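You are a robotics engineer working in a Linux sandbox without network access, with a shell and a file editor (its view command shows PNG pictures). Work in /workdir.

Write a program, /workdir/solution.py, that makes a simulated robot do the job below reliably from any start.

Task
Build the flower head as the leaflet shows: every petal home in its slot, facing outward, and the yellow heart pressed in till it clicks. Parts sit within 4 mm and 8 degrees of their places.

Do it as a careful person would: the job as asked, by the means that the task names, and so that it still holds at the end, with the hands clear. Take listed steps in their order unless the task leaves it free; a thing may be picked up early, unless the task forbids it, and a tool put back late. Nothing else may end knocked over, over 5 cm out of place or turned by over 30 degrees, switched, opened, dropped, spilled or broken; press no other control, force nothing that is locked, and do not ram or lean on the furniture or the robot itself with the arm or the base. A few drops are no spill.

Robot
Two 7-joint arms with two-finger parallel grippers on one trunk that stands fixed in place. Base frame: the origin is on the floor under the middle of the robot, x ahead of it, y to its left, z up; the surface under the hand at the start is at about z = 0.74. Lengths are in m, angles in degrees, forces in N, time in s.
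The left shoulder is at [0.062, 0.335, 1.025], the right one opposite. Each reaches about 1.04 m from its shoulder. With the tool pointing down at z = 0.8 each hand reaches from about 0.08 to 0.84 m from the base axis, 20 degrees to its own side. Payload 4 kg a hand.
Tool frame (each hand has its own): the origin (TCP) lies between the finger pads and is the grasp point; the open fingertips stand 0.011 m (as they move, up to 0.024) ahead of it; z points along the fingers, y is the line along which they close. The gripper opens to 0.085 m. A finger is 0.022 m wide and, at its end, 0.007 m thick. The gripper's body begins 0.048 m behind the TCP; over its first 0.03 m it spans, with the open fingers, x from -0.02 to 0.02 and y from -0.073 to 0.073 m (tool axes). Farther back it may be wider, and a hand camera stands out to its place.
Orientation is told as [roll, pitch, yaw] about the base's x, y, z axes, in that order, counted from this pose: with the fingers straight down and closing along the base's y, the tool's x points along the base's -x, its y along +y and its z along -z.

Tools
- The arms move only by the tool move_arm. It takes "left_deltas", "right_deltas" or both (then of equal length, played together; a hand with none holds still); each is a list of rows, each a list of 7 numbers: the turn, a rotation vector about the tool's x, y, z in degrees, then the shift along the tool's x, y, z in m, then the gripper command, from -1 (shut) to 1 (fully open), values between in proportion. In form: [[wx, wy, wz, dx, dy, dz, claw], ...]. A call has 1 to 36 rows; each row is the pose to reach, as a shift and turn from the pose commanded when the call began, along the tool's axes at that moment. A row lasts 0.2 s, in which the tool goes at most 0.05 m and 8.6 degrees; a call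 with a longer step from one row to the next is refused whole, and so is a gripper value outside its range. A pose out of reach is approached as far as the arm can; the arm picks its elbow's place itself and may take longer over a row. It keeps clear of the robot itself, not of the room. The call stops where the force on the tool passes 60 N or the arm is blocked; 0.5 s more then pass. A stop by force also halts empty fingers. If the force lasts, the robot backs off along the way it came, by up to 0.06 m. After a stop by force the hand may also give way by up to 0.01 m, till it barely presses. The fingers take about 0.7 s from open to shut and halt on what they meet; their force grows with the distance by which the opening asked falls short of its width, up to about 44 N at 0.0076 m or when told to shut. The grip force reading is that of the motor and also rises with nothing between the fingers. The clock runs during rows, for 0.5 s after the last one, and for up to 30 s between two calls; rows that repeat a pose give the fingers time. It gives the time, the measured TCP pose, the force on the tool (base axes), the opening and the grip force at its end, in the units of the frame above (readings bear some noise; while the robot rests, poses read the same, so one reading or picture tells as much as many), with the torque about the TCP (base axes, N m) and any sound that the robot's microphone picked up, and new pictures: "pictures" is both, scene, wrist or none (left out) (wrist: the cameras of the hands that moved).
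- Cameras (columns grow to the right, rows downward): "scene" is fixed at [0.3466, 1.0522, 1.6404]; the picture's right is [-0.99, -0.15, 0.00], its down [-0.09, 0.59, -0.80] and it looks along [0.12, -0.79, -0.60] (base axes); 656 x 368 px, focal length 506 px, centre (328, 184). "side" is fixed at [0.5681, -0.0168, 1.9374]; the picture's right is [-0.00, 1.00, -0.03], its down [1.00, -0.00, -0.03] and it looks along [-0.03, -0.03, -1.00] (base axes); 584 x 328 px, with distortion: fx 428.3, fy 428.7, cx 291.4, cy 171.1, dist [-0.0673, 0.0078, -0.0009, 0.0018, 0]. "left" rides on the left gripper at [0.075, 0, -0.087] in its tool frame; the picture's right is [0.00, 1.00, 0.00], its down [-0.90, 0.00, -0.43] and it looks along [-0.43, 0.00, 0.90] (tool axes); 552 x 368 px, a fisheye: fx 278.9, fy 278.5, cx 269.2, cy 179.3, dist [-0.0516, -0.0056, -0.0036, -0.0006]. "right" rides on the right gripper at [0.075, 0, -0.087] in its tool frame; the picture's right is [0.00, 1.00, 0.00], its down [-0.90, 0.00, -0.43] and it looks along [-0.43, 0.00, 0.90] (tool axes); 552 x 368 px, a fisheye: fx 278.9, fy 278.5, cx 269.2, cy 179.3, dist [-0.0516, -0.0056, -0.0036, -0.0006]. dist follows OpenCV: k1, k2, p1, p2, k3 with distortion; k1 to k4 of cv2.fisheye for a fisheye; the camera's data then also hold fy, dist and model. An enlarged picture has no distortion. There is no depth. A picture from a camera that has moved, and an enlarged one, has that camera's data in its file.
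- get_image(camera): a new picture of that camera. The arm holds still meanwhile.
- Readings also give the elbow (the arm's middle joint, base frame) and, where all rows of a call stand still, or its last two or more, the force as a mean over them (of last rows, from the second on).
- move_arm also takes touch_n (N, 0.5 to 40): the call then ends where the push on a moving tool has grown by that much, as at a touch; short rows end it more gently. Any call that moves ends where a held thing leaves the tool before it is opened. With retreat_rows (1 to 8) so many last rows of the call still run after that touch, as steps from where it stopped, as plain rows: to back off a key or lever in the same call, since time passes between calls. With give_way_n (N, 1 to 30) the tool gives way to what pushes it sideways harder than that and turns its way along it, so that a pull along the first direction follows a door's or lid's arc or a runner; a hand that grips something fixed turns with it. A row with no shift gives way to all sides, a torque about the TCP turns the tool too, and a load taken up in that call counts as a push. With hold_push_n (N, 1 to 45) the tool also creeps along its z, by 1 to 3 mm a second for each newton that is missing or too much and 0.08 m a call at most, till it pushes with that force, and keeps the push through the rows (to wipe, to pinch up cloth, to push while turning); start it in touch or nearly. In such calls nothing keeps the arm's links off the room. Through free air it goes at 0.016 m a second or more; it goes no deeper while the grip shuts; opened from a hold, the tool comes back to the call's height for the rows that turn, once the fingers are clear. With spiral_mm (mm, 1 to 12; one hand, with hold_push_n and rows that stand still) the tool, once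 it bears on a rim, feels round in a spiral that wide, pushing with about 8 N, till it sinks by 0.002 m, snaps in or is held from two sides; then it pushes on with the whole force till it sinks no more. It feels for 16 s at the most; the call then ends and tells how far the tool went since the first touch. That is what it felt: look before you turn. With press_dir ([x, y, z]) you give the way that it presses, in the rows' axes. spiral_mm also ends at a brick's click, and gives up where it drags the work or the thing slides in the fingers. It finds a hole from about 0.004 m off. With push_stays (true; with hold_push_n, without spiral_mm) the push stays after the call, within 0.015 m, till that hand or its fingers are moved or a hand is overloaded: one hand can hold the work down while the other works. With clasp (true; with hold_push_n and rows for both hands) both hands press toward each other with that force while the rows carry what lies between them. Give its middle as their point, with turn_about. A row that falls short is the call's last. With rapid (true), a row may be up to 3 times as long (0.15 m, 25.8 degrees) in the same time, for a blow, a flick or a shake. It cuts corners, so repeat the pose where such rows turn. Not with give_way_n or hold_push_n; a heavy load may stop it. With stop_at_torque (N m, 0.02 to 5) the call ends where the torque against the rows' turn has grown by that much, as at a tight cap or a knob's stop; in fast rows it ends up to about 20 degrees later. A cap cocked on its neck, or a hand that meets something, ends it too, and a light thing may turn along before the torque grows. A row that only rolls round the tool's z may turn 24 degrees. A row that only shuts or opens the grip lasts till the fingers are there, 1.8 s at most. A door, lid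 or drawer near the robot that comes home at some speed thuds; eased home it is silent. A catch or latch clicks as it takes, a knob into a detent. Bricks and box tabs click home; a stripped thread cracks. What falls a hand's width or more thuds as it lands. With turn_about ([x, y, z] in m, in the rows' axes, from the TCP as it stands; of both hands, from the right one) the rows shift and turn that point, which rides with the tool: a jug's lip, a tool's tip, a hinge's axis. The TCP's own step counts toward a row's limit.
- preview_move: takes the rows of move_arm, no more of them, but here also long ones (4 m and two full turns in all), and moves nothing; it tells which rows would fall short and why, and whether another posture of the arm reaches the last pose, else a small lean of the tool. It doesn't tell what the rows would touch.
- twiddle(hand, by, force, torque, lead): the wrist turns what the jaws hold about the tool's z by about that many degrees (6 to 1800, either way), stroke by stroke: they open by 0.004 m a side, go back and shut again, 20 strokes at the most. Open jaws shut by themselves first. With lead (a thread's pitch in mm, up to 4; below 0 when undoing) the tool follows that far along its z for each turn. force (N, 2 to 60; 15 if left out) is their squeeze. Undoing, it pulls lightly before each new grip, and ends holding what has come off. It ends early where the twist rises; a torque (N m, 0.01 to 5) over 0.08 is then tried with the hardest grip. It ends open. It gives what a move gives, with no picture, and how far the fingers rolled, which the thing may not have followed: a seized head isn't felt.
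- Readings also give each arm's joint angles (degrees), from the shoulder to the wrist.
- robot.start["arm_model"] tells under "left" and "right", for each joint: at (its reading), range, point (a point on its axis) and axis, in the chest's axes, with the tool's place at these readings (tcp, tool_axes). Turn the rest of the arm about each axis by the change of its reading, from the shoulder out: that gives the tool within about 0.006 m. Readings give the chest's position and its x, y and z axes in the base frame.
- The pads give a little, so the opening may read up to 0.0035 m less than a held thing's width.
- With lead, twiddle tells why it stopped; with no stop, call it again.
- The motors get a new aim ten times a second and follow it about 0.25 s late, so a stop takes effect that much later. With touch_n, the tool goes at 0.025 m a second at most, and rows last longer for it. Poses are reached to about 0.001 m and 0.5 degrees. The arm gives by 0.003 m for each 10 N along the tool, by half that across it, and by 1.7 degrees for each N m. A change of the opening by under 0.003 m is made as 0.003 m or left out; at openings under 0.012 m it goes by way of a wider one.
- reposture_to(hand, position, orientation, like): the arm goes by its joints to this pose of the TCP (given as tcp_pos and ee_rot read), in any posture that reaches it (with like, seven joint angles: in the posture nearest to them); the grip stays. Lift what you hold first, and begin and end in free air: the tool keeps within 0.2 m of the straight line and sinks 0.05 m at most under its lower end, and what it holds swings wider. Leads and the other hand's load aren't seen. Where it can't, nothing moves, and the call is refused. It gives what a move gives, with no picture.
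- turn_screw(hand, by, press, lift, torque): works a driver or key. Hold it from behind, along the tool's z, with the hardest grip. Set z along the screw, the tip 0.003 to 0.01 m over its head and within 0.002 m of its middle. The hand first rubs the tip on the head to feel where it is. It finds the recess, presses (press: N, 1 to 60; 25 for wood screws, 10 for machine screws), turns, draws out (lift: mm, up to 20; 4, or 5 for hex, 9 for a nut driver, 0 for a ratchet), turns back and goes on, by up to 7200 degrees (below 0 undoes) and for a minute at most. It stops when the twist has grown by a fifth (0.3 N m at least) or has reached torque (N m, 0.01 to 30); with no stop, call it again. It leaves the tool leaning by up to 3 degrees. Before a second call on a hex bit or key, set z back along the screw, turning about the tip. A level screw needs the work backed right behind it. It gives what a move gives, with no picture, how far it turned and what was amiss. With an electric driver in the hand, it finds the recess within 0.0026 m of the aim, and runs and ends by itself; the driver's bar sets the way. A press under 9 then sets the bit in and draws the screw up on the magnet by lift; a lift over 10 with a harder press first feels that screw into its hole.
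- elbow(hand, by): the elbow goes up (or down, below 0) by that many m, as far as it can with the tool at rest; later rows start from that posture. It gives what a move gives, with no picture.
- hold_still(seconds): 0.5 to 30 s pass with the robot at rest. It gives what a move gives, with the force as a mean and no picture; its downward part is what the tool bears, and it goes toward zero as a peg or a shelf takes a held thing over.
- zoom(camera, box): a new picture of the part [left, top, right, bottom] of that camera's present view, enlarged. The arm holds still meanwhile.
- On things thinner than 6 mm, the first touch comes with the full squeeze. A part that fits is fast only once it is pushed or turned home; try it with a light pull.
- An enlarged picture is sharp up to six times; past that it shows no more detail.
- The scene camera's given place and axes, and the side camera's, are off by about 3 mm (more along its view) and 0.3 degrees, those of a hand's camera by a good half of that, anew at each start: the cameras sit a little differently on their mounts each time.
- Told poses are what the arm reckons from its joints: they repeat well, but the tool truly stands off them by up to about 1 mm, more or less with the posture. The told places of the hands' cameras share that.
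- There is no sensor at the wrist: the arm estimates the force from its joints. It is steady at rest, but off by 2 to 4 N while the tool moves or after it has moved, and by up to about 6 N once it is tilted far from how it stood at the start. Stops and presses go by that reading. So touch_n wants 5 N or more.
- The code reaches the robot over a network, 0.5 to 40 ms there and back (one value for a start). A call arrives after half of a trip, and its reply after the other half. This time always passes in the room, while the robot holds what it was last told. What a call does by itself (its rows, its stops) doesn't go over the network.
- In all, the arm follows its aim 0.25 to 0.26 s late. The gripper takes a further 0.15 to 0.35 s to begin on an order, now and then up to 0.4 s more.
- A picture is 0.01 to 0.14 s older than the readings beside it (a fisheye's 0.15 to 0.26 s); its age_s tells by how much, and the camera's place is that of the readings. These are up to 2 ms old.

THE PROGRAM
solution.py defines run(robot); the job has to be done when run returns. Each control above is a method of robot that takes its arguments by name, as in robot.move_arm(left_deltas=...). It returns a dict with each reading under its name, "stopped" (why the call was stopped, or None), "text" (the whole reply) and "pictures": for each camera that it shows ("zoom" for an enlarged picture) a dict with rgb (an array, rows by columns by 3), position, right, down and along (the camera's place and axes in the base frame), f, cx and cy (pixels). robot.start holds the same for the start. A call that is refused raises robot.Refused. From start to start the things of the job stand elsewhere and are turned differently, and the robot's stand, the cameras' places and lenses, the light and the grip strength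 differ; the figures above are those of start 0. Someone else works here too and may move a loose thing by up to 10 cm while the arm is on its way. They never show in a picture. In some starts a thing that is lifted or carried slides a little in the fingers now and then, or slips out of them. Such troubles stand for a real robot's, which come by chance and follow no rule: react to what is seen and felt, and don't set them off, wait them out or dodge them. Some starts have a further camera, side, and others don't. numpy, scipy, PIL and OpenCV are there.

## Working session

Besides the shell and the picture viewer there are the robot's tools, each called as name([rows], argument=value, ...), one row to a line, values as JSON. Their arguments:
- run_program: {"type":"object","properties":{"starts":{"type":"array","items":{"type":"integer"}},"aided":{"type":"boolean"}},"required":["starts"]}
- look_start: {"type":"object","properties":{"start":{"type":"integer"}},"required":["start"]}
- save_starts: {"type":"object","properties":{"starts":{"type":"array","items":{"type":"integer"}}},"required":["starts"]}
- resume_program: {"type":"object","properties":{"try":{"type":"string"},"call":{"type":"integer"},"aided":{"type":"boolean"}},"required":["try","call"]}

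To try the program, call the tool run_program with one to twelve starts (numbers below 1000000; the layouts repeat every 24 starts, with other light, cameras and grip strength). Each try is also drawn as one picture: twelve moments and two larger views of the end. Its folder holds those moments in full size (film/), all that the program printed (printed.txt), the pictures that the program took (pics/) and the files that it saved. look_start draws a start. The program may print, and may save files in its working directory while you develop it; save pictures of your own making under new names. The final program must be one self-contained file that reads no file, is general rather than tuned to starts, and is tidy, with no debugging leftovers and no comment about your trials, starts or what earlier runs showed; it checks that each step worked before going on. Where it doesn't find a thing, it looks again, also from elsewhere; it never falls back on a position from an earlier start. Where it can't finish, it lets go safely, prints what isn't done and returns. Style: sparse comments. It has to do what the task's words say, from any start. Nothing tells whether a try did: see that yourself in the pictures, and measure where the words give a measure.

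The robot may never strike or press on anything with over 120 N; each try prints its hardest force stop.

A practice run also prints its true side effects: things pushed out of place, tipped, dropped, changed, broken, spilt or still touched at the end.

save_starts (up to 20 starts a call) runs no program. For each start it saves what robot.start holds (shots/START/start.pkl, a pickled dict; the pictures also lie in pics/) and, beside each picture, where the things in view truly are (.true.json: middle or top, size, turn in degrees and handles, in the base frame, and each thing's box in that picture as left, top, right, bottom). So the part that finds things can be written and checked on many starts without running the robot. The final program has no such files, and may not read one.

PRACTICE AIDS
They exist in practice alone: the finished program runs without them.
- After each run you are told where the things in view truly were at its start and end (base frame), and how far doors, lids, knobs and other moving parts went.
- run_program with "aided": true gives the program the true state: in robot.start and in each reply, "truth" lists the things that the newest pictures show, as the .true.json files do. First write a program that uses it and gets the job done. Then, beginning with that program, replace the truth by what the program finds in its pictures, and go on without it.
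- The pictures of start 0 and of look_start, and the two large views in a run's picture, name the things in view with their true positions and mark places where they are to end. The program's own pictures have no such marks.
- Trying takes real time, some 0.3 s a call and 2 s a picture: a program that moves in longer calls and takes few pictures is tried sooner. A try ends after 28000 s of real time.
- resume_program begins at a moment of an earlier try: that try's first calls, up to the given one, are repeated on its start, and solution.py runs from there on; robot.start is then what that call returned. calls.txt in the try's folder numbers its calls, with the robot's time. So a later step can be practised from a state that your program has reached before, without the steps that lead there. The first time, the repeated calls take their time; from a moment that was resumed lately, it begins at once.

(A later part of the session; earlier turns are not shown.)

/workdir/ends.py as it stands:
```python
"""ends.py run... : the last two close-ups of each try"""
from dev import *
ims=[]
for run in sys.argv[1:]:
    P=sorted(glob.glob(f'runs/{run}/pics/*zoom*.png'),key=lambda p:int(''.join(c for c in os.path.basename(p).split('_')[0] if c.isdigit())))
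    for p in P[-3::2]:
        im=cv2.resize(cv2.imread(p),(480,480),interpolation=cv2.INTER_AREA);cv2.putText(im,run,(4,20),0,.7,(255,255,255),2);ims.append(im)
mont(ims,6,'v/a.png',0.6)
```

View /workdir/v/a.png

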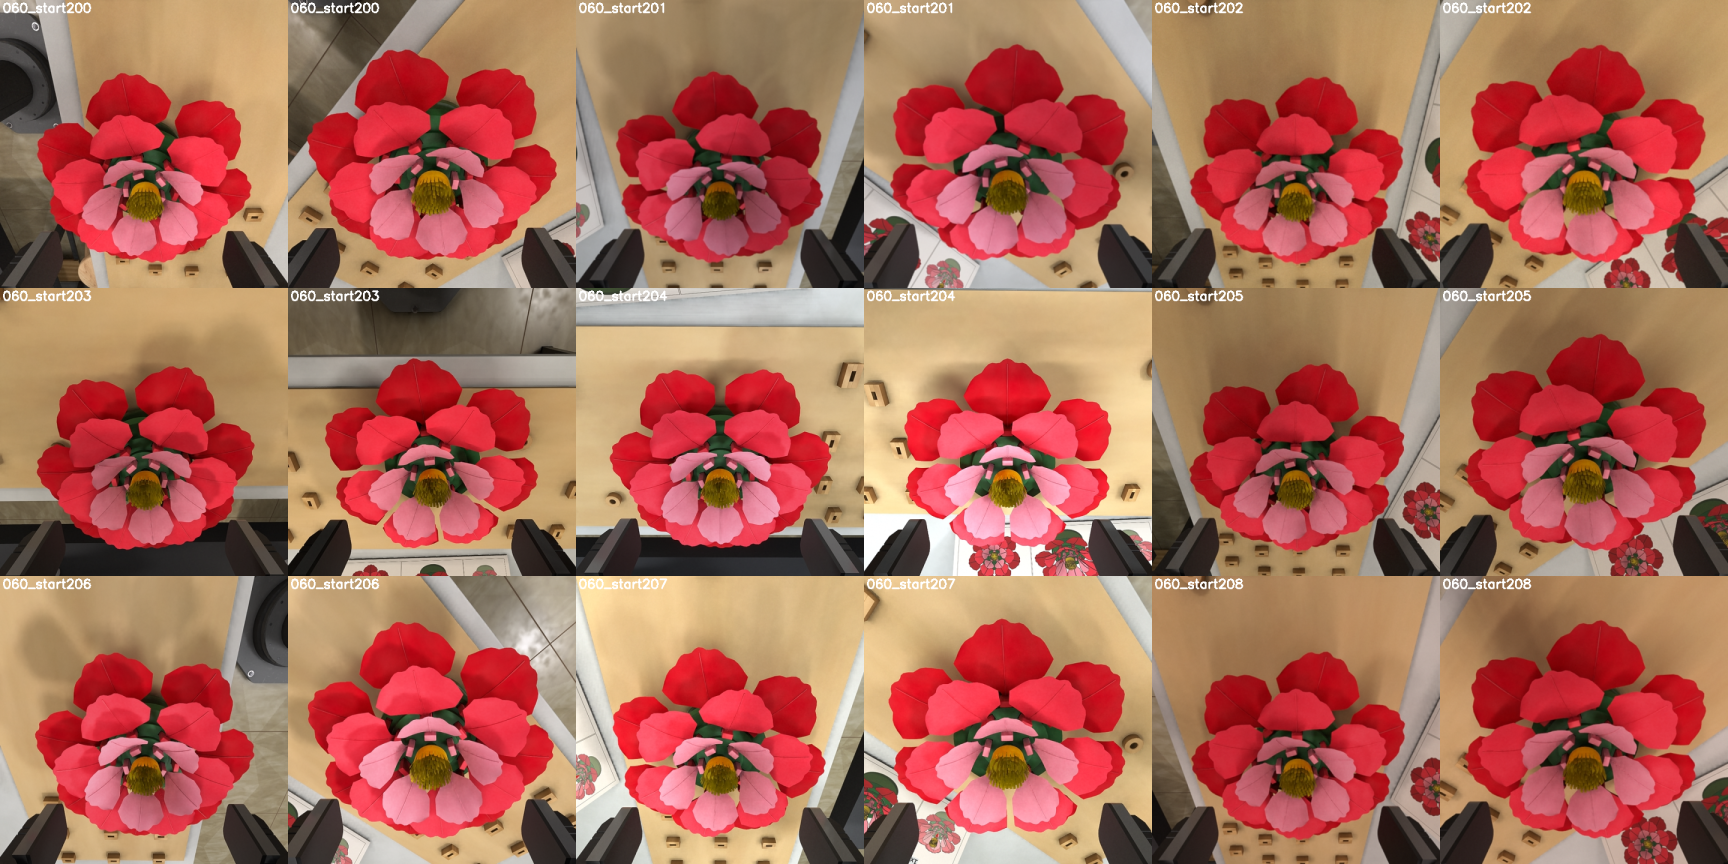

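run_program(starts=[209,210,211,212,213,214,215,216,217])

```text
start 209: the program ran to its end; ended at 2255 s after 1038 calls; force stops 0; side effects: none; picture: runs/061_start209/film.png
truly, at the start (base frame, m): flower hub middle [0.565, -0.041, 0.792], turned 56.0 degrees; large flower petal middle [0.444, 0.407, 0.774], turned -90.0 degrees; large flower petal middle [0.557, 0.407, 0.774], turned -90.0 degrees; large flower petal middle [0.67, 0.407, 0.774], turned -90.0 degrees; large flower petal middle [0.445, 0.313, 0.774], turned -90.0 degrees; large flower petal middle [0.558, 0.313, 0.774], turned -90.0 degrees; large flower petal middle [0.671, 0.313, 0.774], turned -90.0 degrees; large flower petal middle [0.671, 0.219, 0.774], turned -90.0 degrees; medium flower petal middle [0.584, -0.185, 0.783], turned -90.0 degrees; medium flower petal middle [0.584, -0.274, 0.783], turned -90.0 degrees; medium flower petal middle [0.584, -0.363, 0.783], turned -90.0 degrees; medium flower petal middle [0.684, -0.184, 0.783], turned -90.0 degrees; medium flower petal middle [0.818, -0.226, 0.742], turned 11.0 degrees; medium flower petal middle [0.684, -0.362, 0.783], turned -90.0 degrees; small flower petal middle [0.497, -0.187, 0.79], turned -90.0 degrees; small flower petal middle [0.437, -0.121, 0.751], turned 43.0 degrees
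truly, at the end (base frame, m): flower hub middle [0.562, -0.041, 0.792], turned 56.0 degrees; large flower petal middle [0.514, 0.043, 0.833], turned 120.0 degrees; large flower petal middle [0.491, -0.107, 0.833], turned -137.0 degrees; large flower petal middle [0.57, -0.137, 0.833], turned -86.0 degrees; large flower petal middle [0.598, 0.05, 0.833], turned 69.0 degrees; large flower petal middle [0.467, -0.026, 0.833], turned 171.0 degrees; large flower petal middle [0.655, -0.012, 0.833], turned 17.0 degrees; large flower petal middle [0.643, -0.095, 0.833], turned -34.0 degrees; medium flower petal middle [0.594, -0.107, 0.849], turned -64.0 degrees; medium flower petal middle [0.521, -0.101, 0.849], turned -124.0 degrees; medium flower petal middle [0.489, -0.035, 0.849], turned 176.0 degrees; medium flower petal middle [0.53, 0.025, 0.849], turned 116.0 degrees; medium flower petal middle [0.604, 0.02, 0.849], turned 56.0 degrees; medium flower petal middle [0.636, -0.046, 0.849], turned -4.0 degrees; small flower petal middle [0.549, -0.085, 0.861], turned -106.0 degrees; small flower petal middle [0.601, -0.067, 0.861], turned -34.0 degrees
Setback: a part slipped out of the fingers.
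Setback: the right hand didn't arrive: stopped in row 1 (right hand): the held thing left the tool; the commanded pose is now the measured one.
Setback: a part slipped out of the fingers.
The flower head is built.

start 210: the program ran to its end; ended at 1699 s after 824 calls; force stops 0; side effects: none; picture: runs/061_start210/film.png
truly, at the start (base frame, m): flower hub middle [0.52, -0.044, 0.792], turned -89.0 degrees; large flower petal middle [0.38, 0.334, 0.774], turned -89.0 degrees; large flower petal middle [0.493, 0.336, 0.774], turned -89.0 degrees; large flower petal middle [0.606, 0.338, 0.774], turned -89.0 degrees; large flower petal middle [0.381, 0.24, 0.774], turned -89.0 degrees; large flower petal middle [0.494, 0.242, 0.774], turned -89.0 degrees; large flower petal middle [0.844, 0.282, 0.744], turned 55.0 degrees; large flower petal middle [0.609, 0.15, 0.774], turned -89.0 degrees; medium flower petal middle [0.529, -0.255, 0.783], turned -89.0 degrees; medium flower petal middle [0.53, -0.344, 0.783], turned -89.0 degrees; medium flower petal middle [0.532, -0.433, 0.783], turned -89.0 degrees; medium flower petal middle [0.782, -0.322, 0.742], turned -4.0 degrees; medium flower petal middle [0.63, -0.342, 0.783], turned -89.0 degrees; medium flower petal middle [0.632, -0.431, 0.783], turned -89.0 degrees; small flower petal middle [0.461, -0.183, 0.751], turned -6.0 degrees; small flower petal middle [0.447, -0.453, 0.751], turned -31.0 degrees
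truly, at the end (base frame, m): flower hub middle [0.511, -0.051, 0.792], turned -91.0 degrees; large flower petal middle [0.534, 0.043, 0.833], turned 76.0 degrees; large flower petal middle [0.449, -0.126, 0.833], turned -130.0 degrees; large flower petal middle [0.414, -0.049, 0.833], turned 179.0 degrees; large flower petal middle [0.6, -0.011, 0.833], turned 25.0 degrees; large flower petal middle [0.452, 0.026, 0.833], turned 128.0 degrees; large flower petal middle [0.598, -0.095, 0.833], turned -27.0 degrees; large flower petal middle [0.531, -0.146, 0.833], turned -78.0 degrees; medium flower petal middle [0.51, -0.125, 0.849], turned -91.0 degrees; medium flower petal middle [0.574, -0.089, 0.849], turned -31.0 degrees; medium flower petal middle [0.447, -0.087, 0.849], turned -151.0 degrees; medium flower petal middle [0.576, -0.016, 0.849], turned 29.0 degrees; medium flower petal middle [0.513, 0.022, 0.849], turned 89.0 degrees; medium flower petal middle [0.448, -0.013, 0.849], turned 149.0 degrees; small flower petal middle [0.548, -0.079, 0.861], turned -37.0 degrees; small flower petal middle [0.549, -0.025, 0.861], turned 35.0 degrees
Setback: a part slipped out of the fingers.
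The flower head is built.

start 211: the program ran to its end; ended at 1454 s after 702 calls; force stops 0; side effects: none; picture: runs/061_start211/film.png
truly, at the start (base frame, m): flower hub middle [0.53, 0.05, 0.792], turned -90.0 degrees; large flower petal middle [0.385, 0.464, 0.757], turned -88.0 degrees; large flower petal middle [0.51, 0.431, 0.774], turned -90.0 degrees; large flower petal middle [0.623, 0.431, 0.774], turned -90.0 degrees; large flower petal middle [0.347, 0.313, 0.749], turned 54.0 degrees; large flower petal middle [0.51, 0.337, 0.774], turned -90.0 degrees; large flower petal middle [0.623, 0.337, 0.774], turned -90.0 degrees; large flower petal middle [0.623, 0.243, 0.774], turned -90.0 degrees; medium flower petal middle [0.535, -0.16, 0.783], turned -90.0 degrees; medium flower petal middle [0.535, -0.249, 0.783], turned -90.0 degrees; medium flower petal middle [0.535, -0.338, 0.783], turned -90.0 degrees; medium flower petal middle [0.635, -0.16, 0.783], turned -90.0 degrees; medium flower petal middle [0.635, -0.249, 0.783], turned -90.0 degrees; medium flower petal middle [0.635, -0.338, 0.783], turned -90.0 degrees; small flower petal middle [0.343, 0.042, 0.747], turned 169.0 degrees; small flower petal middle [0.418, -0.068, 0.751], turned -28.0 degrees
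truly, at the end (base frame, m): flower hub middle [0.528, 0.049, 0.792], turned -91.0 degrees; large flower petal middle [0.616, 0.09, 0.833], turned 25.0 degrees; large flower petal middle [0.549, -0.045, 0.833], turned -78.0 degrees; large flower petal middle [0.467, -0.026, 0.833], turned -129.0 degrees; large flower petal middle [0.551, 0.144, 0.833], turned 77.0 degrees; large flower petal middle [0.468, 0.126, 0.833], turned 128.0 degrees; large flower petal middle [0.431, 0.05, 0.833], turned 179.0 degrees; large flower petal middle [0.615, 0.007, 0.833], turned -26.0 degrees; medium flower petal middle [0.592, 0.012, 0.849], turned -31.0 degrees; medium flower petal middle [0.527, -0.024, 0.849], turned -91.0 degrees; medium flower petal middle [0.464, 0.013, 0.849], turned -151.0 degrees; medium flower petal middle [0.465, 0.087, 0.849], turned 149.0 degrees; medium flower petal middle [0.529, 0.123, 0.849], turned 89.0 degrees; medium flower petal middle [0.592, 0.086, 0.849], turned 29.0 degrees; small flower petal middle [0.513, 0.006, 0.861], turned -109.0 degrees; small flower petal middle [0.514, 0.094, 0.861], turned 107.0 degrees
The flower head is built.

start 212: the program ran to its end; ended at 1349 s after 675 calls; force stops 0; side effects: none; picture: runs/061_start212/film.png
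truly, at the start (base frame, m): flower hub middle [0.465, 0.061, 0.792], turned -46.0 degrees; large flower petal middle [0.497, 0.431, 0.774], turned -90.0 degrees; large flower petal middle [0.61, 0.431, 0.774], turned -90.0 degrees; large flower petal middle [0.723, 0.431, 0.774], turned -90.0 degrees; large flower petal middle [0.497, 0.337, 0.774], turned -90.0 degrees; large flower petal middle [0.61, 0.337, 0.774], turned -90.0 degrees; large flower petal middle [0.723, 0.337, 0.774], turned -90.0 degrees; large flower petal middle [0.723, 0.243, 0.774], turned -90.0 degrees; medium flower petal middle [0.635, -0.161, 0.783], turned -90.0 degrees; medium flower petal middle [0.635, -0.25, 0.783], turned -90.0 degrees; medium flower petal middle [0.635, -0.339, 0.783], turned -90.0 degrees; medium flower petal middle [0.735, -0.161, 0.783], turned -90.0 degrees; medium flower petal middle [0.735, -0.25, 0.783], turned -90.0 degrees; medium flower petal middle [0.735, -0.339, 0.783], turned -90.0 degrees; small flower petal middle [0.548, -0.163, 0.79], turned -90.0 degrees; small flower petal middle [0.433, -0.192, 0.747], turned -65.0 degrees
truly, at the end (base frame, m): flower hub middle [0.46, 0.063, 0.792], turned -46.0 degrees; large flower petal middle [0.553, 0.094, 0.833], turned 18.0 degrees; large flower petal middle [0.469, -0.033, 0.833], turned -85.0 degrees; large flower petal middle [0.39, -0.004, 0.833], turned -136.0 degrees; large flower petal middle [0.494, 0.154, 0.833], turned 69.0 degrees; large flower petal middle [0.41, 0.147, 0.833], turned 121.0 degrees; large flower petal middle [0.364, 0.077, 0.833], turned 172.0 degrees; large flower petal middle [0.541, 0.01, 0.833], turned -33.0 degrees; medium flower petal middle [0.44, -0.007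, 0.849], turned -106.0 degrees; medium flower petal middle [0.511, 0.011, 0.849], turned -46.0 degrees; medium flower petal middle [0.532, 0.081, 0.849], turned 14.0 degrees; medium flower petal middle [0.389, 0.046, 0.849], turned -166.0 degrees; medium flower petal middle [0.409, 0.116, 0.849], turned 134.0 degrees; medium flower petal middle [0.481, 0.134, 0.849], turned 74.0 degrees; small flower petal middle [0.42, 0.085, 0.861], turned 152.0 degrees; small flower petal middle [0.469, 0.109, 0.861], turned 80.0 degrees
The flower head is built.

start 213: the program ran to its end; ended at 1613 s after 791 calls; force stops 0; side effects: none; picture: runs/061_start213/film.png
truly, at the start (base frame, m): flower hub middle [0.474, 0.142, 0.792], turned 148.0 degrees; large flower petal middle [0.415, 0.498, 0.75], turned -90.0 degrees; large flower petal middle [0.554, 0.459, 0.774], turned -90.0 degrees; large flower petal middle [0.667, 0.459, 0.774], turned -90.0 degrees; large flower petal middle [0.441, 0.366, 0.774], turned -90.0 degrees; large flower petal middle [0.554, 0.365, 0.774], turned -90.0 degrees; large flower petal middle [0.667, 0.365, 0.774], turned -90.0 degrees; large flower petal middle [0.666, 0.271, 0.774], turned -90.0 degrees; medium flower petal middle [0.577, -0.132, 0.783], turned -90.0 degrees; medium flower petal middle [0.576, -0.221, 0.783], turned -90.0 degrees; medium flower petal middle [0.576, -0.31, 0.783], turned -90.0 degrees; medium flower petal middle [0.831, -0.208, 0.742], turned -22.0 degrees; medium flower petal middle [0.676, -0.222, 0.783], turned -90.0 degrees; medium flower petal middle [0.676, -0.311, 0.783], turned -90.0 degrees; small flower petal middle [0.456, -0.194, 0.759], turned -2.0 degrees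; small flower petal middle [0.573, -0.04, 0.751], turned 2.0 degrees
truly, at the end (base frame, m): flower hub middle [0.475, 0.141, 0.792], turned 149.0 degrees; large flower petal middle [0.394, 0.088, 0.833], turned -146.0 degrees; large flower petal middle [0.571, 0.155, 0.833], turned 8.0 degrees; large flower petal middle [0.545, 0.075, 0.833], turned -44.0 degrees; large flower petal middle [0.524, 0.225, 0.833], turned 59.0 degrees; large flower petal middle [0.467, 0.045, 0.833], turned -95.0 degrees; large flower petal middle [0.441, 0.232, 0.833], turned 111.0 degrees; large flower petal middle [0.383, 0.171, 0.833], turned 162.0 degrees; medium flower petal middle [0.474, 0.068, 0.849], turned -91.0 degrees; medium flower petal middle [0.538, 0.104, 0.849], turned -31.0 degrees; medium flower petal middle [0.411, 0.105, 0.849], turned -151.0 degrees; medium flower petal middle [0.539, 0.177, 0.849], turned 29.0 degrees; medium flower petal middle [0.412, 0.179, 0.849], turned 149.0 degrees; medium flower petal middle [0.476, 0.215, 0.849], turned 89.0 degrees; small flower petal middle [0.52, 0.131, 0.861], turned -13.0 degrees; small flower petal middle [0.499, 0.181, 0.861], turned 59.0 degrees
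Setback: a part slipped out of the fingers.
The flower head is built.

start 214: the program ran to its end; ended at 1256 s after 654 calls; force stops 0; side effects: none; picture: runs/061_start214/film.png
truly, at the start (base frame, m): flower hub middle [0.43, -0.152, 0.792], turned -21.0 degrees; large flower petal middle [0.439, 0.26, 0.774], turned -90.0 degrees; large flower petal middle [0.552, 0.26, 0.774], turned -90.0 degrees; large flower petal middle [0.665, 0.261, 0.774], turned -90.0 degrees; large flower petal middle [0.44, 0.166, 0.774], turned -90.0 degrees; large flower petal middle [0.553, 0.166, 0.774], turned -90.0 degrees; large flower petal middle [0.666, 0.167, 0.774], turned -90.0 degrees; large flower petal middle [0.666, 0.073, 0.774], turned -90.0 degrees; medium flower petal middle [0.578, -0.331, 0.783], turned -90.0 degrees; medium flower petal middle [0.578, -0.42, 0.783], turned -90.0 degrees; medium flower petal middle [0.578, -0.509, 0.783], turned -90.0 degrees; medium flower petal middle [0.678, -0.331, 0.783], turned -90.0 degrees; medium flower petal middle [0.678, -0.42, 0.783], turned -90.0 degrees; medium flower petal middle [0.678, -0.509, 0.783], turned -90.0 degrees; small flower petal middle [0.372, -0.32, 0.747], turned -124.0 degrees; small flower petal middle [0.483, -0.303, 0.759], turned 178.0 degrees
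truly, at the end (base frame, m): flower hub middle [0.429, -0.153, 0.792], turned -20.0 degrees; large flower petal middle [0.419, -0.057, 0.833], turned 95.0 degrees; large flower petal middle [0.337, -0.184, 0.833], turned -162.0 degrees; large flower petal middle [0.395, -0.244, 0.833], turned -110.0 degrees; large flower petal middle [0.499, -0.086, 0.833], turned 44.0 degrees; large flower petal middle [0.347, -0.1, 0.833], turned 147.0 degrees; large flower petal middle [0.525, -0.166, 0.833], turned -7.0 degrees; large flower petal middle [0.479, -0.236, 0.833], turned -59.0 degrees; medium flower petal middle [0.498, -0.178, 0.849], turned -20.0 degrees; medium flower petal middle [0.441, -0.226, 0.849], turned -80.0 degrees; medium flower petal middle [0.416, -0.081, 0.849], turned 100.0 degrees; medium flower petal middle [0.485, -0.106, 0.849], turned 40.0 degrees; medium flower petal middle [0.36, -0.128, 0.849], turned 160.0 degrees; medium flower petal middle [0.372, -0.2, 0.849], turned -140.0 degrees; small flower petal middle [0.467, -0.128, 0.861], turned 34.0 degrees; small flower petal middle [0.413, -0.197, 0.861], turned -110.0 degrees
The flower head is built.

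start 215: the program ran to its end; ended at 1558 s after 752 calls; force stops 0; side effects: none; picture: runs/061_start215/film.png
truly, at the start (base frame, m): flower hub middle [0.571, 0.072, 0.792], turned -90.0 degrees; large flower petal middle [0.413, 0.564, 0.744], turned 34.0 degrees; large flower petal middle [0.552, 0.453, 0.774], turned -90.0 degrees; large flower petal middle [0.665, 0.453, 0.774], turned -90.0 degrees; large flower petal middle [0.438, 0.359, 0.774], turned -90.0 degrees; large flower petal middle [0.551, 0.359, 0.774], turned -90.0 degrees; large flower petal middle [0.664, 0.359, 0.774], turned -90.0 degrees; large flower petal middle [0.791, 0.393, 0.744], turned 118.0 degrees; medium flower petal middle [0.576, -0.139, 0.783], turned -90.0 degrees; medium flower petal middle [0.576, -0.228, 0.783], turned -90.0 degrees; medium flower petal middle [0.576, -0.317, 0.783], turned -90.0 degrees; medium flower petal middle [0.676, -0.139, 0.783], turned -90.0 degrees; medium flower petal middle [0.676, -0.228, 0.783], turned -90.0 degrees; medium flower petal middle [0.676, -0.317, 0.783], turned -90.0 degrees; small flower petal middle [0.419, -0.177, 0.757], turned -88.0 degrees; small flower petal middle [0.427, 0.098, 0.751], turned 54.0 degrees
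truly, at the end (base frame, m): flower hub middle [0.566, 0.071, 0.792], turned -91.0 degrees; large flower petal middle [0.589, 0.165, 0.833], turned 76.0 degrees; large flower petal middle [0.469, 0.072, 0.833], turned 179.0 degrees; large flower petal middle [0.653, 0.027, 0.833], turned -26.0 degrees; large flower petal middle [0.654, 0.112, 0.833], turned 25.0 degrees; large flower petal middle [0.587, -0.024, 0.833], turned -78.0 degrees; large flower petal middle [0.505, -0.004, 0.833], turned -129.0 degrees; large flower petal middle [0.507, 0.147, 0.833], turned 128.0 degrees; medium flower petal middle [0.565, -0.003, 0.849], turned -91.0 degrees; medium flower petal middle [0.502, 0.034, 0.849], turned -151.0 degrees; medium flower petal middle [0.503, 0.108, 0.849], turned 149.0 degrees; medium flower petal middle [0.63, 0.033, 0.849], turned -31.0 degrees; medium flower petal middle [0.567, 0.144, 0.849], turned 89.0 degrees; medium flower petal middle [0.631, 0.107, 0.849], turned 29.0 degrees; small flower petal middle [0.553, 0.115, 0.861], turned 107.0 degrees; small flower petal middle [0.604, 0.098, 0.861], turned 35.0 degrees
The flower head is built.

start 216: the program ran to its end; ended at 1472 s after 693 calls; force stops 0; side effects: none; picture: runs/061_start216/film.png
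truly, at the start (base frame, m): flower hub middle [0.575, -0.05, 0.792], turned -90.0 degrees; large flower petal middle [0.441, 0.33, 0.774], turned -90.0 degrees; large flower petal middle [0.554, 0.33, 0.774], turned -90.0 degrees; large flower petal middle [0.723, 0.351, 0.749], turned -87.0 degrees; large flower petal middle [0.441, 0.236, 0.774], turned -90.0 degrees; large flower petal middle [0.554, 0.236, 0.774], turned -90.0 degrees; large flower petal middle [0.667, 0.236, 0.774], turned -90.0 degrees; large flower petal middle [0.668, 0.142, 0.774], turned -90.0 degrees; medium flower petal middle [0.58, -0.261, 0.783], turned -90.0 degrees; medium flower petal middle [0.58, -0.35, 0.783], turned -90.0 degrees; medium flower petal middle [0.58, -0.439, 0.783], turned -90.0 degrees; medium flower petal middle [0.68, -0.261, 0.783], turned -90.0 degrees; medium flower petal middle [0.68, -0.35, 0.783], turned -90.0 degrees; medium flower petal middle [0.68, -0.439, 0.783], turned -90.0 degrees; small flower petal middle [0.404, -0.045, 0.749], turned -163.0 degrees; small flower petal middle [0.493, -0.343, 0.79], turned -90.0 degrees
truly, at the end (base frame, m): flower hub middle [0.572, -0.046, 0.792], turned -91.0 degrees; large flower petal middle [0.475, -0.045, 0.833], turned 179.0 degrees; large flower petal middle [0.66, -0.006, 0.833], turned 25.0 degrees; large flower petal middle [0.513, 0.03, 0.833], turned 128.0 degrees; large flower petal middle [0.595, 0.048, 0.833], turned 76.0 degrees; large flower petal middle [0.511, -0.121, 0.833], turned -129.0 degrees; large flower petal middle [0.592, -0.141, 0.833], turned -78.0 degrees; large flower petal middle [0.659, -0.09, 0.833], turned -27.0 degrees; medium flower petal middle [0.635, -0.084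, 0.849], turned -31.0 degrees; medium flower petal middle [0.573, 0.027, 0.849], turned 89.0 degrees; medium flower petal middle [0.509, -0.008, 0.849], turned 149.0 degrees; medium flower petal middle [0.508, -0.082, 0.849], turned -151.0 degrees; medium flower petal middle [0.571, -0.12, 0.849], turned -91.0 degrees; medium flower petal middle [0.636, -0.01, 0.849], turned 29.0 degrees; small flower petal middle [0.61, -0.02, 0.861], turned 35.0 degrees; small flower petal middle [0.557, -0.09, 0.861], turned -109.0 degrees
The flower head is built.

start 217: the program ran to its end; ended at 1605 s after 758 calls; force stops 0; side effects: none; picture: runs/061_start217/film.png
truly, at the start (base frame, m): flower hub middle [0.468, 0.085, 0.792], turned -167.0 degrees; large flower petal middle [0.338, 0.51, 0.745], turned 5.0 degrees; large flower petal middle [0.46, 0.431, 0.774], turned -90.0 degrees; large flower petal middle [0.573, 0.431, 0.774], turned -90.0 degrees; large flower petal middle [0.347, 0.337, 0.774], turned -90.0 degrees; large flower petal middle [0.46, 0.337, 0.774], turned -90.0 degrees; large flower petal middle [0.573, 0.337, 0.774], turned -90.0 degrees; large flower petal middle [0.573, 0.243, 0.774], turned -90.0 degrees; medium flower petal middle [0.485, -0.161, 0.783], turned -90.0 degrees; medium flower petal middle [0.485, -0.25, 0.783], turned -90.0 degrees; medium flower petal middle [0.485, -0.339, 0.783], turned -90.0 degrees; medium flower petal middle [0.585, -0.161, 0.783], turned -90.0 degrees; medium flower petal middle [0.788, -0.277, 0.742], turned -32.0 degrees; medium flower petal middle [0.585, -0.339, 0.783], turned -90.0 degrees; small flower petal middle [0.275, -0.394, 0.747], turned -101.0 degrees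; small flower petal middle [0.267, -0.122, 0.747], turned -119.0 degrees
truly, at the end (base frame, m): flower hub middle [0.465, 0.09, 0.792], turned -167.0 degrees; large flower petal middle [0.443, 0.184, 0.833], turned 103.0 degrees; large flower petal middle [0.378, 0.046, 0.833], turned -154.0 degrees; large flower petal middle [0.377, 0.131, 0.833], turned 155.0 degrees; large flower petal middle [0.562, 0.09, 0.833], turned 1.0 degrees; large flower petal middle [0.525, 0.166, 0.833], turned 52.0 degrees; large flower petal middle [0.444, -0.005, 0.833], turned -102.0 degrees; large flower petal middle [0.527, 0.014, 0.833], turned -51.0 degrees; medium flower petal middle [0.516, 0.036, 0.849], turned -47.0 degrees; medium flower petal middle [0.444, 0.019, 0.849], turned -107.0 degrees; medium flower petal middle [0.394, 0.073, 0.849], turned -167.0 degrees; medium flower petal middle [0.415, 0.143, 0.849], turned 133.0 degrees; medium flower petal middle [0.486, 0.16, 0.849], turned 73.0 degrees; medium flower petal middle [0.537, 0.107, 0.849], turned 13.0 degrees; small flower petal middle [0.448, 0.047, 0.861], turned -113.0 degrees; small flower petal middle [0.5, 0.059, 0.861], turned -41.0 degrees
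The flower head is built.
```

```bash
cd /workdir && python3 ends.py 061_start209 061_start210 061_start211 061_start212 061_start213 061_start214 061_start215 061_start216 061_start217; md5sum solution.py; cp solution.py v/solution_final_060.py
```

```text
4ed76b654efc9aa215033dec1976454d  solution.py
```

View /workdir/v/a.png

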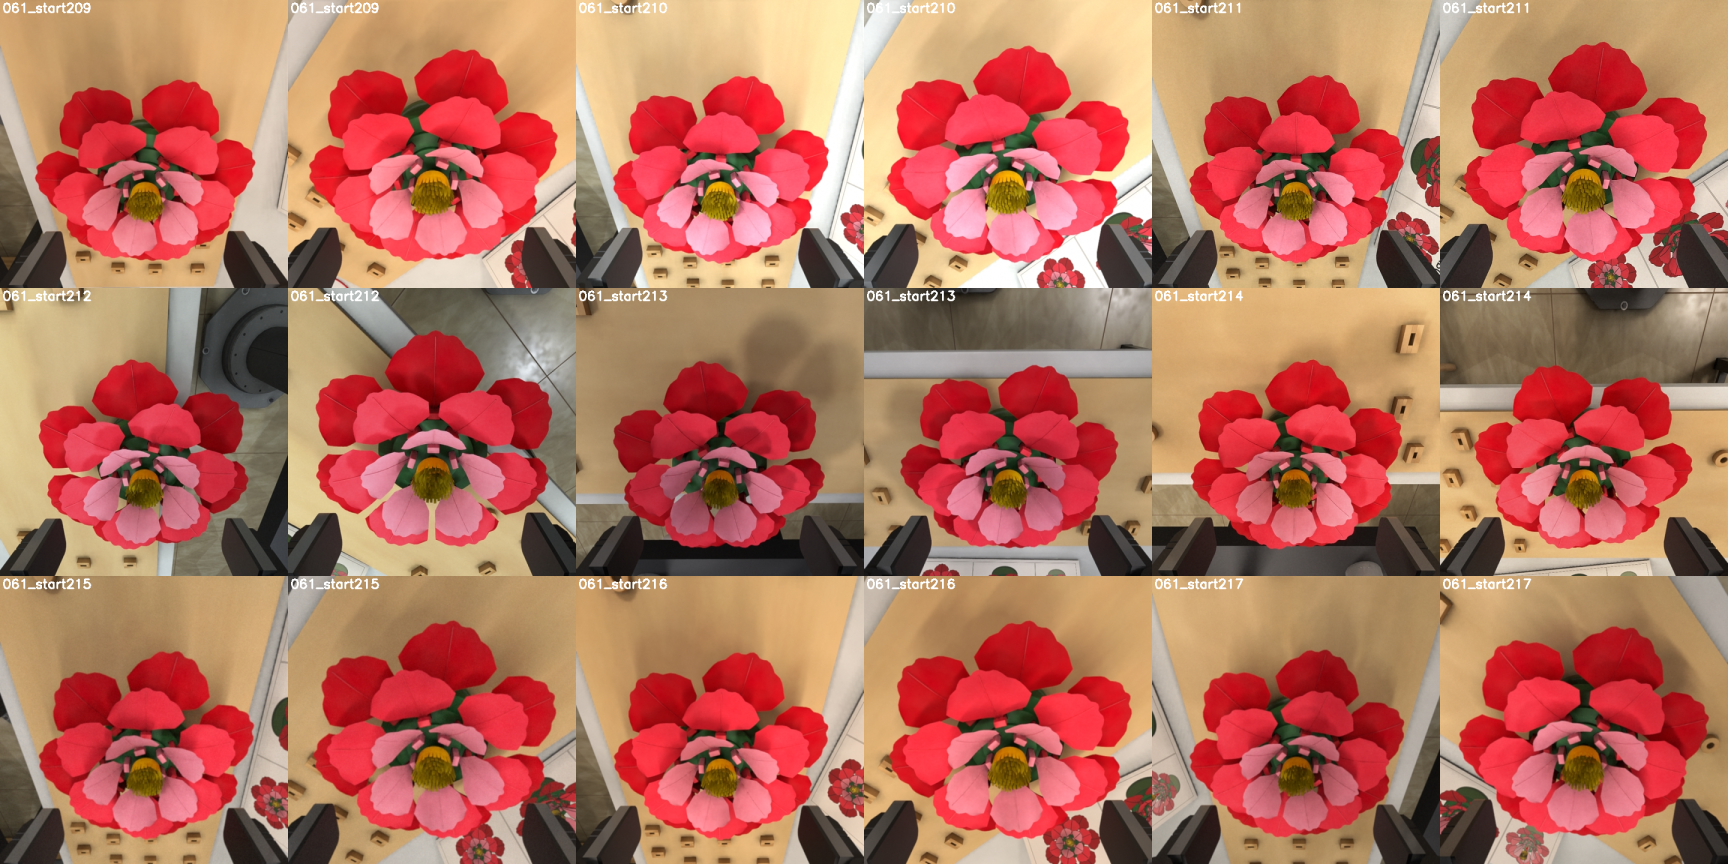

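View /workdir/runs/061_start209/film.png

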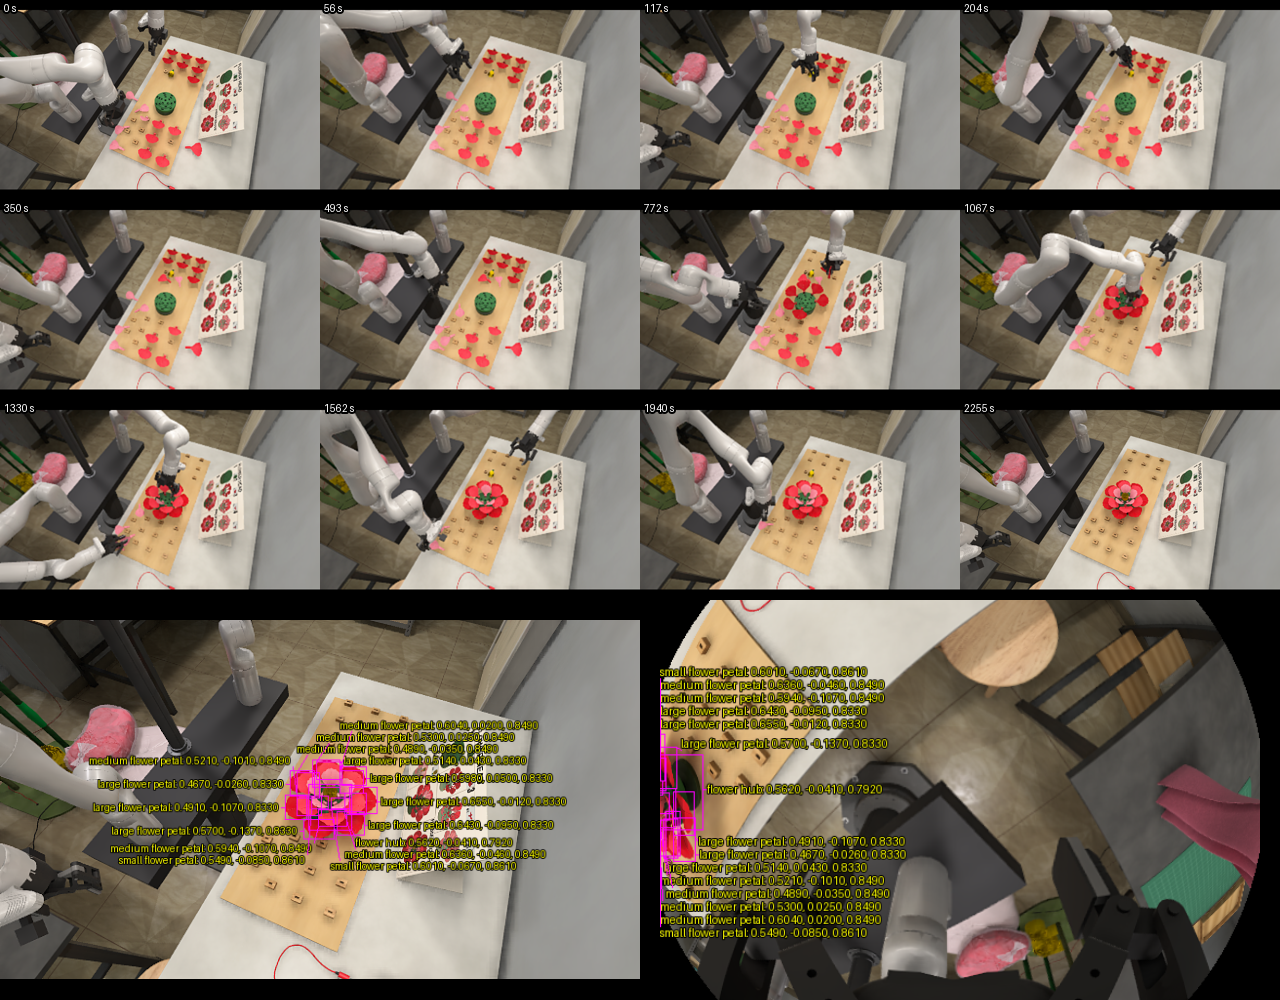

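run_program(starts=[218,219,220,221,222,223])

```text
start 218: the program ran to its end; ended at 1411 s after 701 calls; force stops 0; side effects: none; picture: runs/062_start218/film.png
truly, at the start (base frame, m): flower hub middle [0.402, 0.077, 0.792], turned 55.0 degrees; large flower petal middle [0.347, 0.381, 0.774], turned -90.0 degrees; large flower petal middle [0.46, 0.381, 0.774], turned -90.0 degrees; large flower petal middle [0.573, 0.381, 0.774], turned -90.0 degrees; large flower petal middle [0.347, 0.287, 0.774], turned -90.0 degrees; large flower petal middle [0.46, 0.287, 0.774], turned -90.0 degrees; large flower petal middle [0.744, 0.291, 0.744], turned -8.0 degrees; large flower petal middle [0.573, 0.193, 0.774], turned -90.0 degrees; medium flower petal middle [0.485, -0.21, 0.783], turned -90.0 degrees; medium flower petal middle [0.311, -0.098, 0.747], turned -22.0 degrees; medium flower petal middle [0.485, -0.388, 0.783], turned -90.0 degrees; medium flower petal middle [0.585, -0.21, 0.783], turned -90.0 degrees; medium flower petal middle [0.585, -0.299, 0.783], turned -90.0 degrees; medium flower petal middle [0.585, -0.388, 0.783], turned -90.0 degrees; small flower petal middle [0.419, -0.134, 0.751], turned -163.0 degrees; small flower petal middle [0.278, -0.241, 0.747], turned 131.0 degrees
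truly, at the end (base frame, m): flower hub middle [0.399, 0.078, 0.792], turned 56.0 degrees; large flower petal middle [0.492, 0.107, 0.833], turned 17.0 degrees; large flower petal middle [0.407, -0.019, 0.833], turned -85.0 degrees; large flower petal middle [0.303, 0.092, 0.833], turned 172.0 degrees; large flower petal middle [0.48, 0.023, 0.833], turned -34.0 degrees; large flower petal middle [0.434, 0.168, 0.833], turned 69.0 degrees; large flower petal middle [0.329, 0.011, 0.833], turned -137.0 degrees; large flower petal middle [0.351, 0.162, 0.833], turned 120.0 degrees; medium flower petal middle [0.432, 0.012, 0.849], turned -64.0 degrees; medium flower petal middle [0.473, 0.073, 0.849], turned -4.0 degrees; medium flower petal middle [0.358, 0.017, 0.849], turned -124.0 degrees; medium flower petal middle [0.326, 0.083, 0.849], turned 176.0 degrees; medium flower petal middle [0.367, 0.144, 0.849], turned 116.0 degrees; medium flower petal middle [0.441, 0.138, 0.849], turned 56.0 degrees; small flower petal middle [0.353, 0.076, 0.861], turned -178.0 degrees; small flower petal middle [0.436, 0.106, 0.861], turned 38.0 degrees
The flower head is built.

start 219: the program ran to its end; ended at 1441 s after 691 calls; force stops 0; side effects: none; picture: runs/062_start219/film.png
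truly, at the start (base frame, m): flower hub middle [0.594, 0.0, 0.792], turned 134.0 degrees; large flower petal middle [0.502, 0.409, 0.744], turned 171.0 degrees; large flower petal middle [0.66, 0.331, 0.774], turned -90.0 degrees; large flower petal middle [0.769, 0.379, 0.754], turned -149.0 degrees; large flower petal middle [0.547, 0.237, 0.774], turned -90.0 degrees; large flower petal middle [0.66, 0.237, 0.774], turned -90.0 degrees; large flower petal middle [0.773, 0.237, 0.774], turned -90.0 degrees; large flower petal middle [0.773, 0.143, 0.774], turned -90.0 degrees; medium flower petal middle [0.685, -0.26, 0.783], turned -90.0 degrees; medium flower petal middle [0.685, -0.349, 0.783], turned -90.0 degrees; medium flower petal middle [0.584, -0.548, 0.742], turned -96.0 degrees; medium flower petal middle [0.785, -0.26, 0.783], turned -90.0 degrees; medium flower petal middle [0.785, -0.349, 0.783], turned -90.0 degrees; medium flower petal middle [0.785, -0.438, 0.783], turned -90.0 degrees; small flower petal middle [0.598, -0.262, 0.79], turned -90.0 degrees; small flower petal middle [0.723, -0.495, 0.747], turned -32.0 degrees
truly, at the end (base frame, m): flower hub middle [0.592, -0.004, 0.792], turned 133.0 degrees; large flower petal middle [0.557, -0.095, 0.833], turned -111.0 degrees; large flower petal middle [0.5, -0.034, 0.833], turned -162.0 degrees; large flower petal middle [0.511, 0.049, 0.833], turned 146.0 degrees; large flower petal middle [0.662, 0.063, 0.833], turned 43.0 degrees; large flower petal middle [0.584, 0.092, 0.833], turned 95.0 degrees; large flower petal middle [0.641, -0.088, 0.833], turned -59.0 degrees; large flower petal middle [0.688, -0.018, 0.833], turned -8.0 degrees; medium flower petal middle [0.521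, -0.022, 0.849], turned -167.0 degrees; medium flower petal middle [0.642, -0.058, 0.849], turned -47.0 degrees; medium flower petal middle [0.571, -0.075, 0.849], turned -107.0 degrees; medium flower petal middle [0.541, 0.049, 0.849], turned 133.0 degrees; medium flower petal middle [0.613, 0.066, 0.849], turned 73.0 degrees; medium flower petal middle [0.664, 0.013, 0.849], turned 13.0 degrees; small flower petal middle [0.584, -0.05, 0.861], turned -101.0 degrees; small flower petal middle [0.572, 0.037, 0.861], turned 115.0 degrees
The flower head is built.

start 220: the program ran to its end; ended at 1550 s after 780 calls; force stops 0; side effects: none; picture: runs/062_start220/film.png
truly, at the start (base frame, m): flower hub middle [0.466, -0.062, 0.792], turned -131.0 degrees; large flower petal middle [0.481, 0.363, 0.758], turned -103.0 degrees; large flower petal middle [0.61, 0.331, 0.774], turned -90.0 degrees; large flower petal middle [0.723, 0.331, 0.774], turned -90.0 degrees; large flower petal middle [0.497, 0.237, 0.774], turned -90.0 degrees; large flower petal middle [0.61, 0.237, 0.774], turned -90.0 degrees; large flower petal middle [0.872, 0.264, 0.744], turned 57.0 degrees; large flower petal middle [0.723, 0.143, 0.774], turned -90.0 degrees; medium flower petal middle [0.635, -0.26, 0.783], turned -90.0 degrees; medium flower petal middle [0.635, -0.349, 0.783], turned -90.0 degrees; medium flower petal middle [0.635, -0.438, 0.783], turned -90.0 degrees; medium flower petal middle [0.735, -0.26, 0.783], turned -90.0 degrees; medium flower petal middle [0.735, -0.349, 0.783], turned -90.0 degrees; medium flower petal middle [0.735, -0.438, 0.783], turned -90.0 degrees; small flower petal middle [0.567, -0.279, 0.751], turned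 -26.0 degrees; small flower petal middle [0.634, -0.14, 0.751], turned 64.0 degrees
truly, at the end (base frame, m): flower hub middle [0.462, -0.062, 0.792], turned -131.0 degrees; large flower petal middle [0.54, -0.005, 0.833], turned 36.0 degrees; large flower petal middle [0.366, -0.079, 0.833], turned -170.0 degrees; large flower petal middle [0.416, -0.147, 0.833], turned -118.0 degrees; large flower petal middle [0.466, 0.035, 0.833], turned 87.0 degrees; large flower petal middle [0.389, 0.002, 0.833], turned 139.0 degrees; large flower petal middle [0.5, -0.151, 0.833], turned -67.0 degrees; large flower petal middle [0.555, -0.088, 0.833], turned -15.0 degrees; medium flower petal middle [0.534, -0.076, 0.849], turned -11.0 degrees; medium flower petal middle [0.486, -0.131, 0.849], turned -71.0 degrees; medium flower petal middle [0.413, -0.117, 0.849], turned -131.0 degrees; medium flower petal middle [0.39, -0.047, 0.849], turned 169.0 degrees; medium flower petal middle [0.438, 0.008, 0.849], turned 109.0 degrees; medium flower petal middle [0.51, -0.006, 0.849], turned 49.0 degrees; small flower petal middle [0.427, -0.031, 0.861], turned 139.0 degrees; small flower petal middle [0.508, -0.066, 0.861], turned -5.0 degrees
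Setback: the right hand didn't arrive: out of reach.
The flower head is built.

start 221: the program ran to its end; ended at 1504 s after 721 calls; force stops 0; side effects: none; picture: runs/062_start221/film.png
truly, at the start (base frame, m): flower hub middle [0.482, 0.039, 0.792], turned -17.0 degrees; large flower petal middle [0.389, 0.379, 0.774], turned -91.0 degrees; large flower petal middle [0.502, 0.377, 0.774], turned -91.0 degrees; large flower petal middle [0.69, 0.406, 0.744], turned -61.0 degrees; large flower petal middle [0.387, 0.285, 0.774], turned -91.0 degrees; large flower petal middle [0.5, 0.283, 0.774], turned -91.0 degrees; large flower petal middle [0.613, 0.282, 0.774], turned -91.0 degrees; large flower petal middle [0.612, 0.188, 0.774], turned -91.0 degrees; medium flower petal middle [0.517, -0.214, 0.783], turned -91.0 degrees; medium flower petal middle [0.516, -0.303, 0.783], turned -91.0 degrees; medium flower petal middle [0.515, -0.392, 0.783], turned -91.0 degrees; medium flower petal middle [0.617, -0.216, 0.783], turned -91.0 degrees; medium flower petal middle [0.616, -0.305, 0.783], turned -91.0 degrees; medium flower petal middle [0.615, -0.394, 0.783], turned -91.0 degrees; small flower petal middle [0.347, -0.093, 0.749], turned -177.0 degrees; small flower petal middle [0.409, -0.485, 0.747], turned -95.0 degrees
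truly, at the end (base frame, m): flower hub middle [0.481, 0.038, 0.792], turned -17.0 degrees; large flower petal middle [0.577, 0.03, 0.833], turned -4.0 degrees; large flower petal middle [0.466, 0.134, 0.833], turned 98.0 degrees; large flower petal middle [0.39, 0.003, 0.833], turned -159.0 degrees; large flower petal middle [0.547, 0.109, 0.833], turned 47.0 degrees; large flower petal middle [0.397, 0.087, 0.833], turned 150.0 degrees; large flower petal middle [0.452, -0.055, 0.833], turned -107.0 degrees; large flower petal middle [0.535, -0.042, 0.833], turned -56.0 degrees; medium flower petal middle [0.551, 0.016, 0.849], turned -17.0 degrees; medium flower petal middle [0.497, -0.034, 0.849], turned -77.0 degrees; medium flower petal middle [0.427, -0.012, 0.849], turned -137.0 degrees; medium flower petal middle [0.41, 0.059, 0.849], turned 163.0 degrees; medium flower petal middle [0.464, 0.109, 0.849], turned 103.0 degrees; medium flower petal middle [0.534, 0.088, 0.849], turned 43.0 degrees; small flower petal middle [0.467, -0.007, 0.861], turned -107.0 degrees; small flower petal middle [0.466, 0.082, 0.861], turned 109.0 degrees
The flower head is built.

start 222: the program ran to its end; ended at 1412 s after 725 calls; force stops 0; side effects: none; picture: runs/062_start222/film.png
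truly, at the start (base frame, m): flower hub middle [0.483, 0.104, 0.792], turned -134.0 degrees; large flower petal middle [0.397, 0.481, 0.774], turned -90.0 degrees; large flower petal middle [0.51, 0.481, 0.774], turned -90.0 degrees; large flower petal middle [0.623, 0.481, 0.774], turned -90.0 degrees; large flower petal middle [0.397, 0.387, 0.774], turned -90.0 degrees; large flower petal middle [0.51, 0.387, 0.774], turned -90.0 degrees; large flower petal middle [0.623, 0.387, 0.774], turned -90.0 degrees; large flower petal middle [0.786, 0.372, 0.744], turned -3.0 degrees; medium flower petal middle [0.535, -0.111, 0.783], turned -90.0 degrees; medium flower petal middle [0.535, -0.2, 0.783], turned -90.0 degrees; medium flower petal middle [0.535, -0.289, 0.783], turned -90.0 degrees; medium flower petal middle [0.753, -0.255, 0.742], turned -98.0 degrees; medium flower petal middle [0.635, -0.2, 0.783], turned -90.0 degrees; medium flower petal middle [0.635, -0.289, 0.783], turned -90.0 degrees; small flower petal middle [0.448, -0.113, 0.79], turned -90.0 degrees; small flower petal middle [0.33, -0.319, 0.747], turned -101.0 degrees
truly, at the end (base frame, m): flower hub middle [0.482, 0.104, 0.792], turned -135.0 degrees; large flower petal middle [0.385, 0.094, 0.833], turned -174.0 degrees; large flower petal middle [0.493, 0.2, 0.833], turned 83.0 degrees; large flower petal middle [0.573, 0.071, 0.833], turned -20.0 degrees; large flower petal middle [0.513, 0.012, 0.833], turned -71.0 degrees; large flower petal middle [0.564, 0.155, 0.833], turned 32.0 degrees; large flower petal middle [0.414, 0.173, 0.833], turned 135.0 degrees; large flower petal middle [0.43, 0.022, 0.833], turned -122.0 degrees; medium flower petal middle [0.5, 0.033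, 0.849], turned -75.0 degrees; medium flower petal middle [0.553, 0.084, 0.849], turned -15.0 degrees; medium flower petal middle [0.411, 0.123, 0.849], turned 165.0 degrees; medium flower petal middle [0.534, 0.155, 0.849], turned 45.0 degrees; medium flower petal middle [0.429, 0.052, 0.849], turned -135.0 degrees; medium flower petal middle [0.463, 0.175, 0.849], turned 105.0 degrees; small flower petal middle [0.527, 0.096, 0.861], turned -9.0 degrees; small flower petal middle [0.489, 0.058, 0.861], turned -81.0 degrees
The flower head is built.

start 223: the program ran to its end; ended at 1884 s after 868 calls; force stops 0; side effects: none; picture: runs/062_start223/film.png
truly, at the start (base frame, m): flower hub middle [0.584, 0.031, 0.792], turned 29.0 degrees; large flower petal middle [0.419, 0.408, 0.75], turned -97.0 degrees; large flower petal middle [0.56, 0.381, 0.774], turned -90.0 degrees; large flower petal middle [0.673, 0.381, 0.774], turned -90.0 degrees; large flower petal middle [0.447, 0.287, 0.774], turned -90.0 degrees; large flower petal middle [0.56, 0.287, 0.774], turned -90.0 degrees; large flower petal middle [0.673, 0.287, 0.774], turned -90.0 degrees; large flower petal middle [0.673, 0.193, 0.774], turned -90.0 degrees; medium flower petal middle [0.585, -0.21, 0.783], turned -90.0 degrees; medium flower petal middle [0.585, -0.299, 0.783], turned -90.0 degrees; medium flower petal middle [0.585, -0.388, 0.783], turned -90.0 degrees; medium flower petal middle [0.685, -0.21, 0.783], turned -90.0 degrees; medium flower petal middle [0.685, -0.299, 0.783], turned -90.0 degrees; medium flower petal middle [0.685, -0.388, 0.783], turned -90.0 degrees; small flower petal middle [0.397, -0.185, 0.749], turned -80.0 degrees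; small flower petal middle [0.532, -0.171, 0.759], turned -4.0 degrees
truly, at the end (base frame, m): flower hub middle [0.584, 0.032, 0.792], turned 30.0 degrees; large flower petal middle [0.549, -0.059, 0.833], turned -112.0 degrees; large flower petal middle [0.577, 0.128, 0.833], turned 94.0 degrees; large flower petal middle [0.632, -0.053, 0.833], turned -60.0 degrees; large flower petal middle [0.656, 0.097, 0.833], turned 43.0 degrees; large flower petal middle [0.504, 0.086, 0.833], turned 145.0 degrees; large flower petal middle [0.491, 0.004, 0.833], turned -163.0 degrees; large flower petal middle [0.68, 0.017, 0.833], turned -9.0 degrees; medium flower petal middle [0.584, -0.042, 0.849], turned -90.0 degrees; medium flower petal middle [0.521, -0.005, 0.849], turned -150.0 degrees; medium flower petal middle [0.521, 0.069, 0.849], turned 150.0 degrees; medium flower petal middle [0.648, -0.005, 0.849], turned -30.0 degrees; medium flower petal middle [0.585, 0.105, 0.849], turned 90.0 degrees; medium flower petal middle [0.648, 0.068, 0.849], turned 30.0 degrees; small flower petal middle [0.553, -0.003, 0.861], turned -132.0 degrees; small flower petal middle [0.607, -0.009, 0.861], turned -60.0 degrees
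Setback: a part slipped out of the fingers.
The flower head is built.
```

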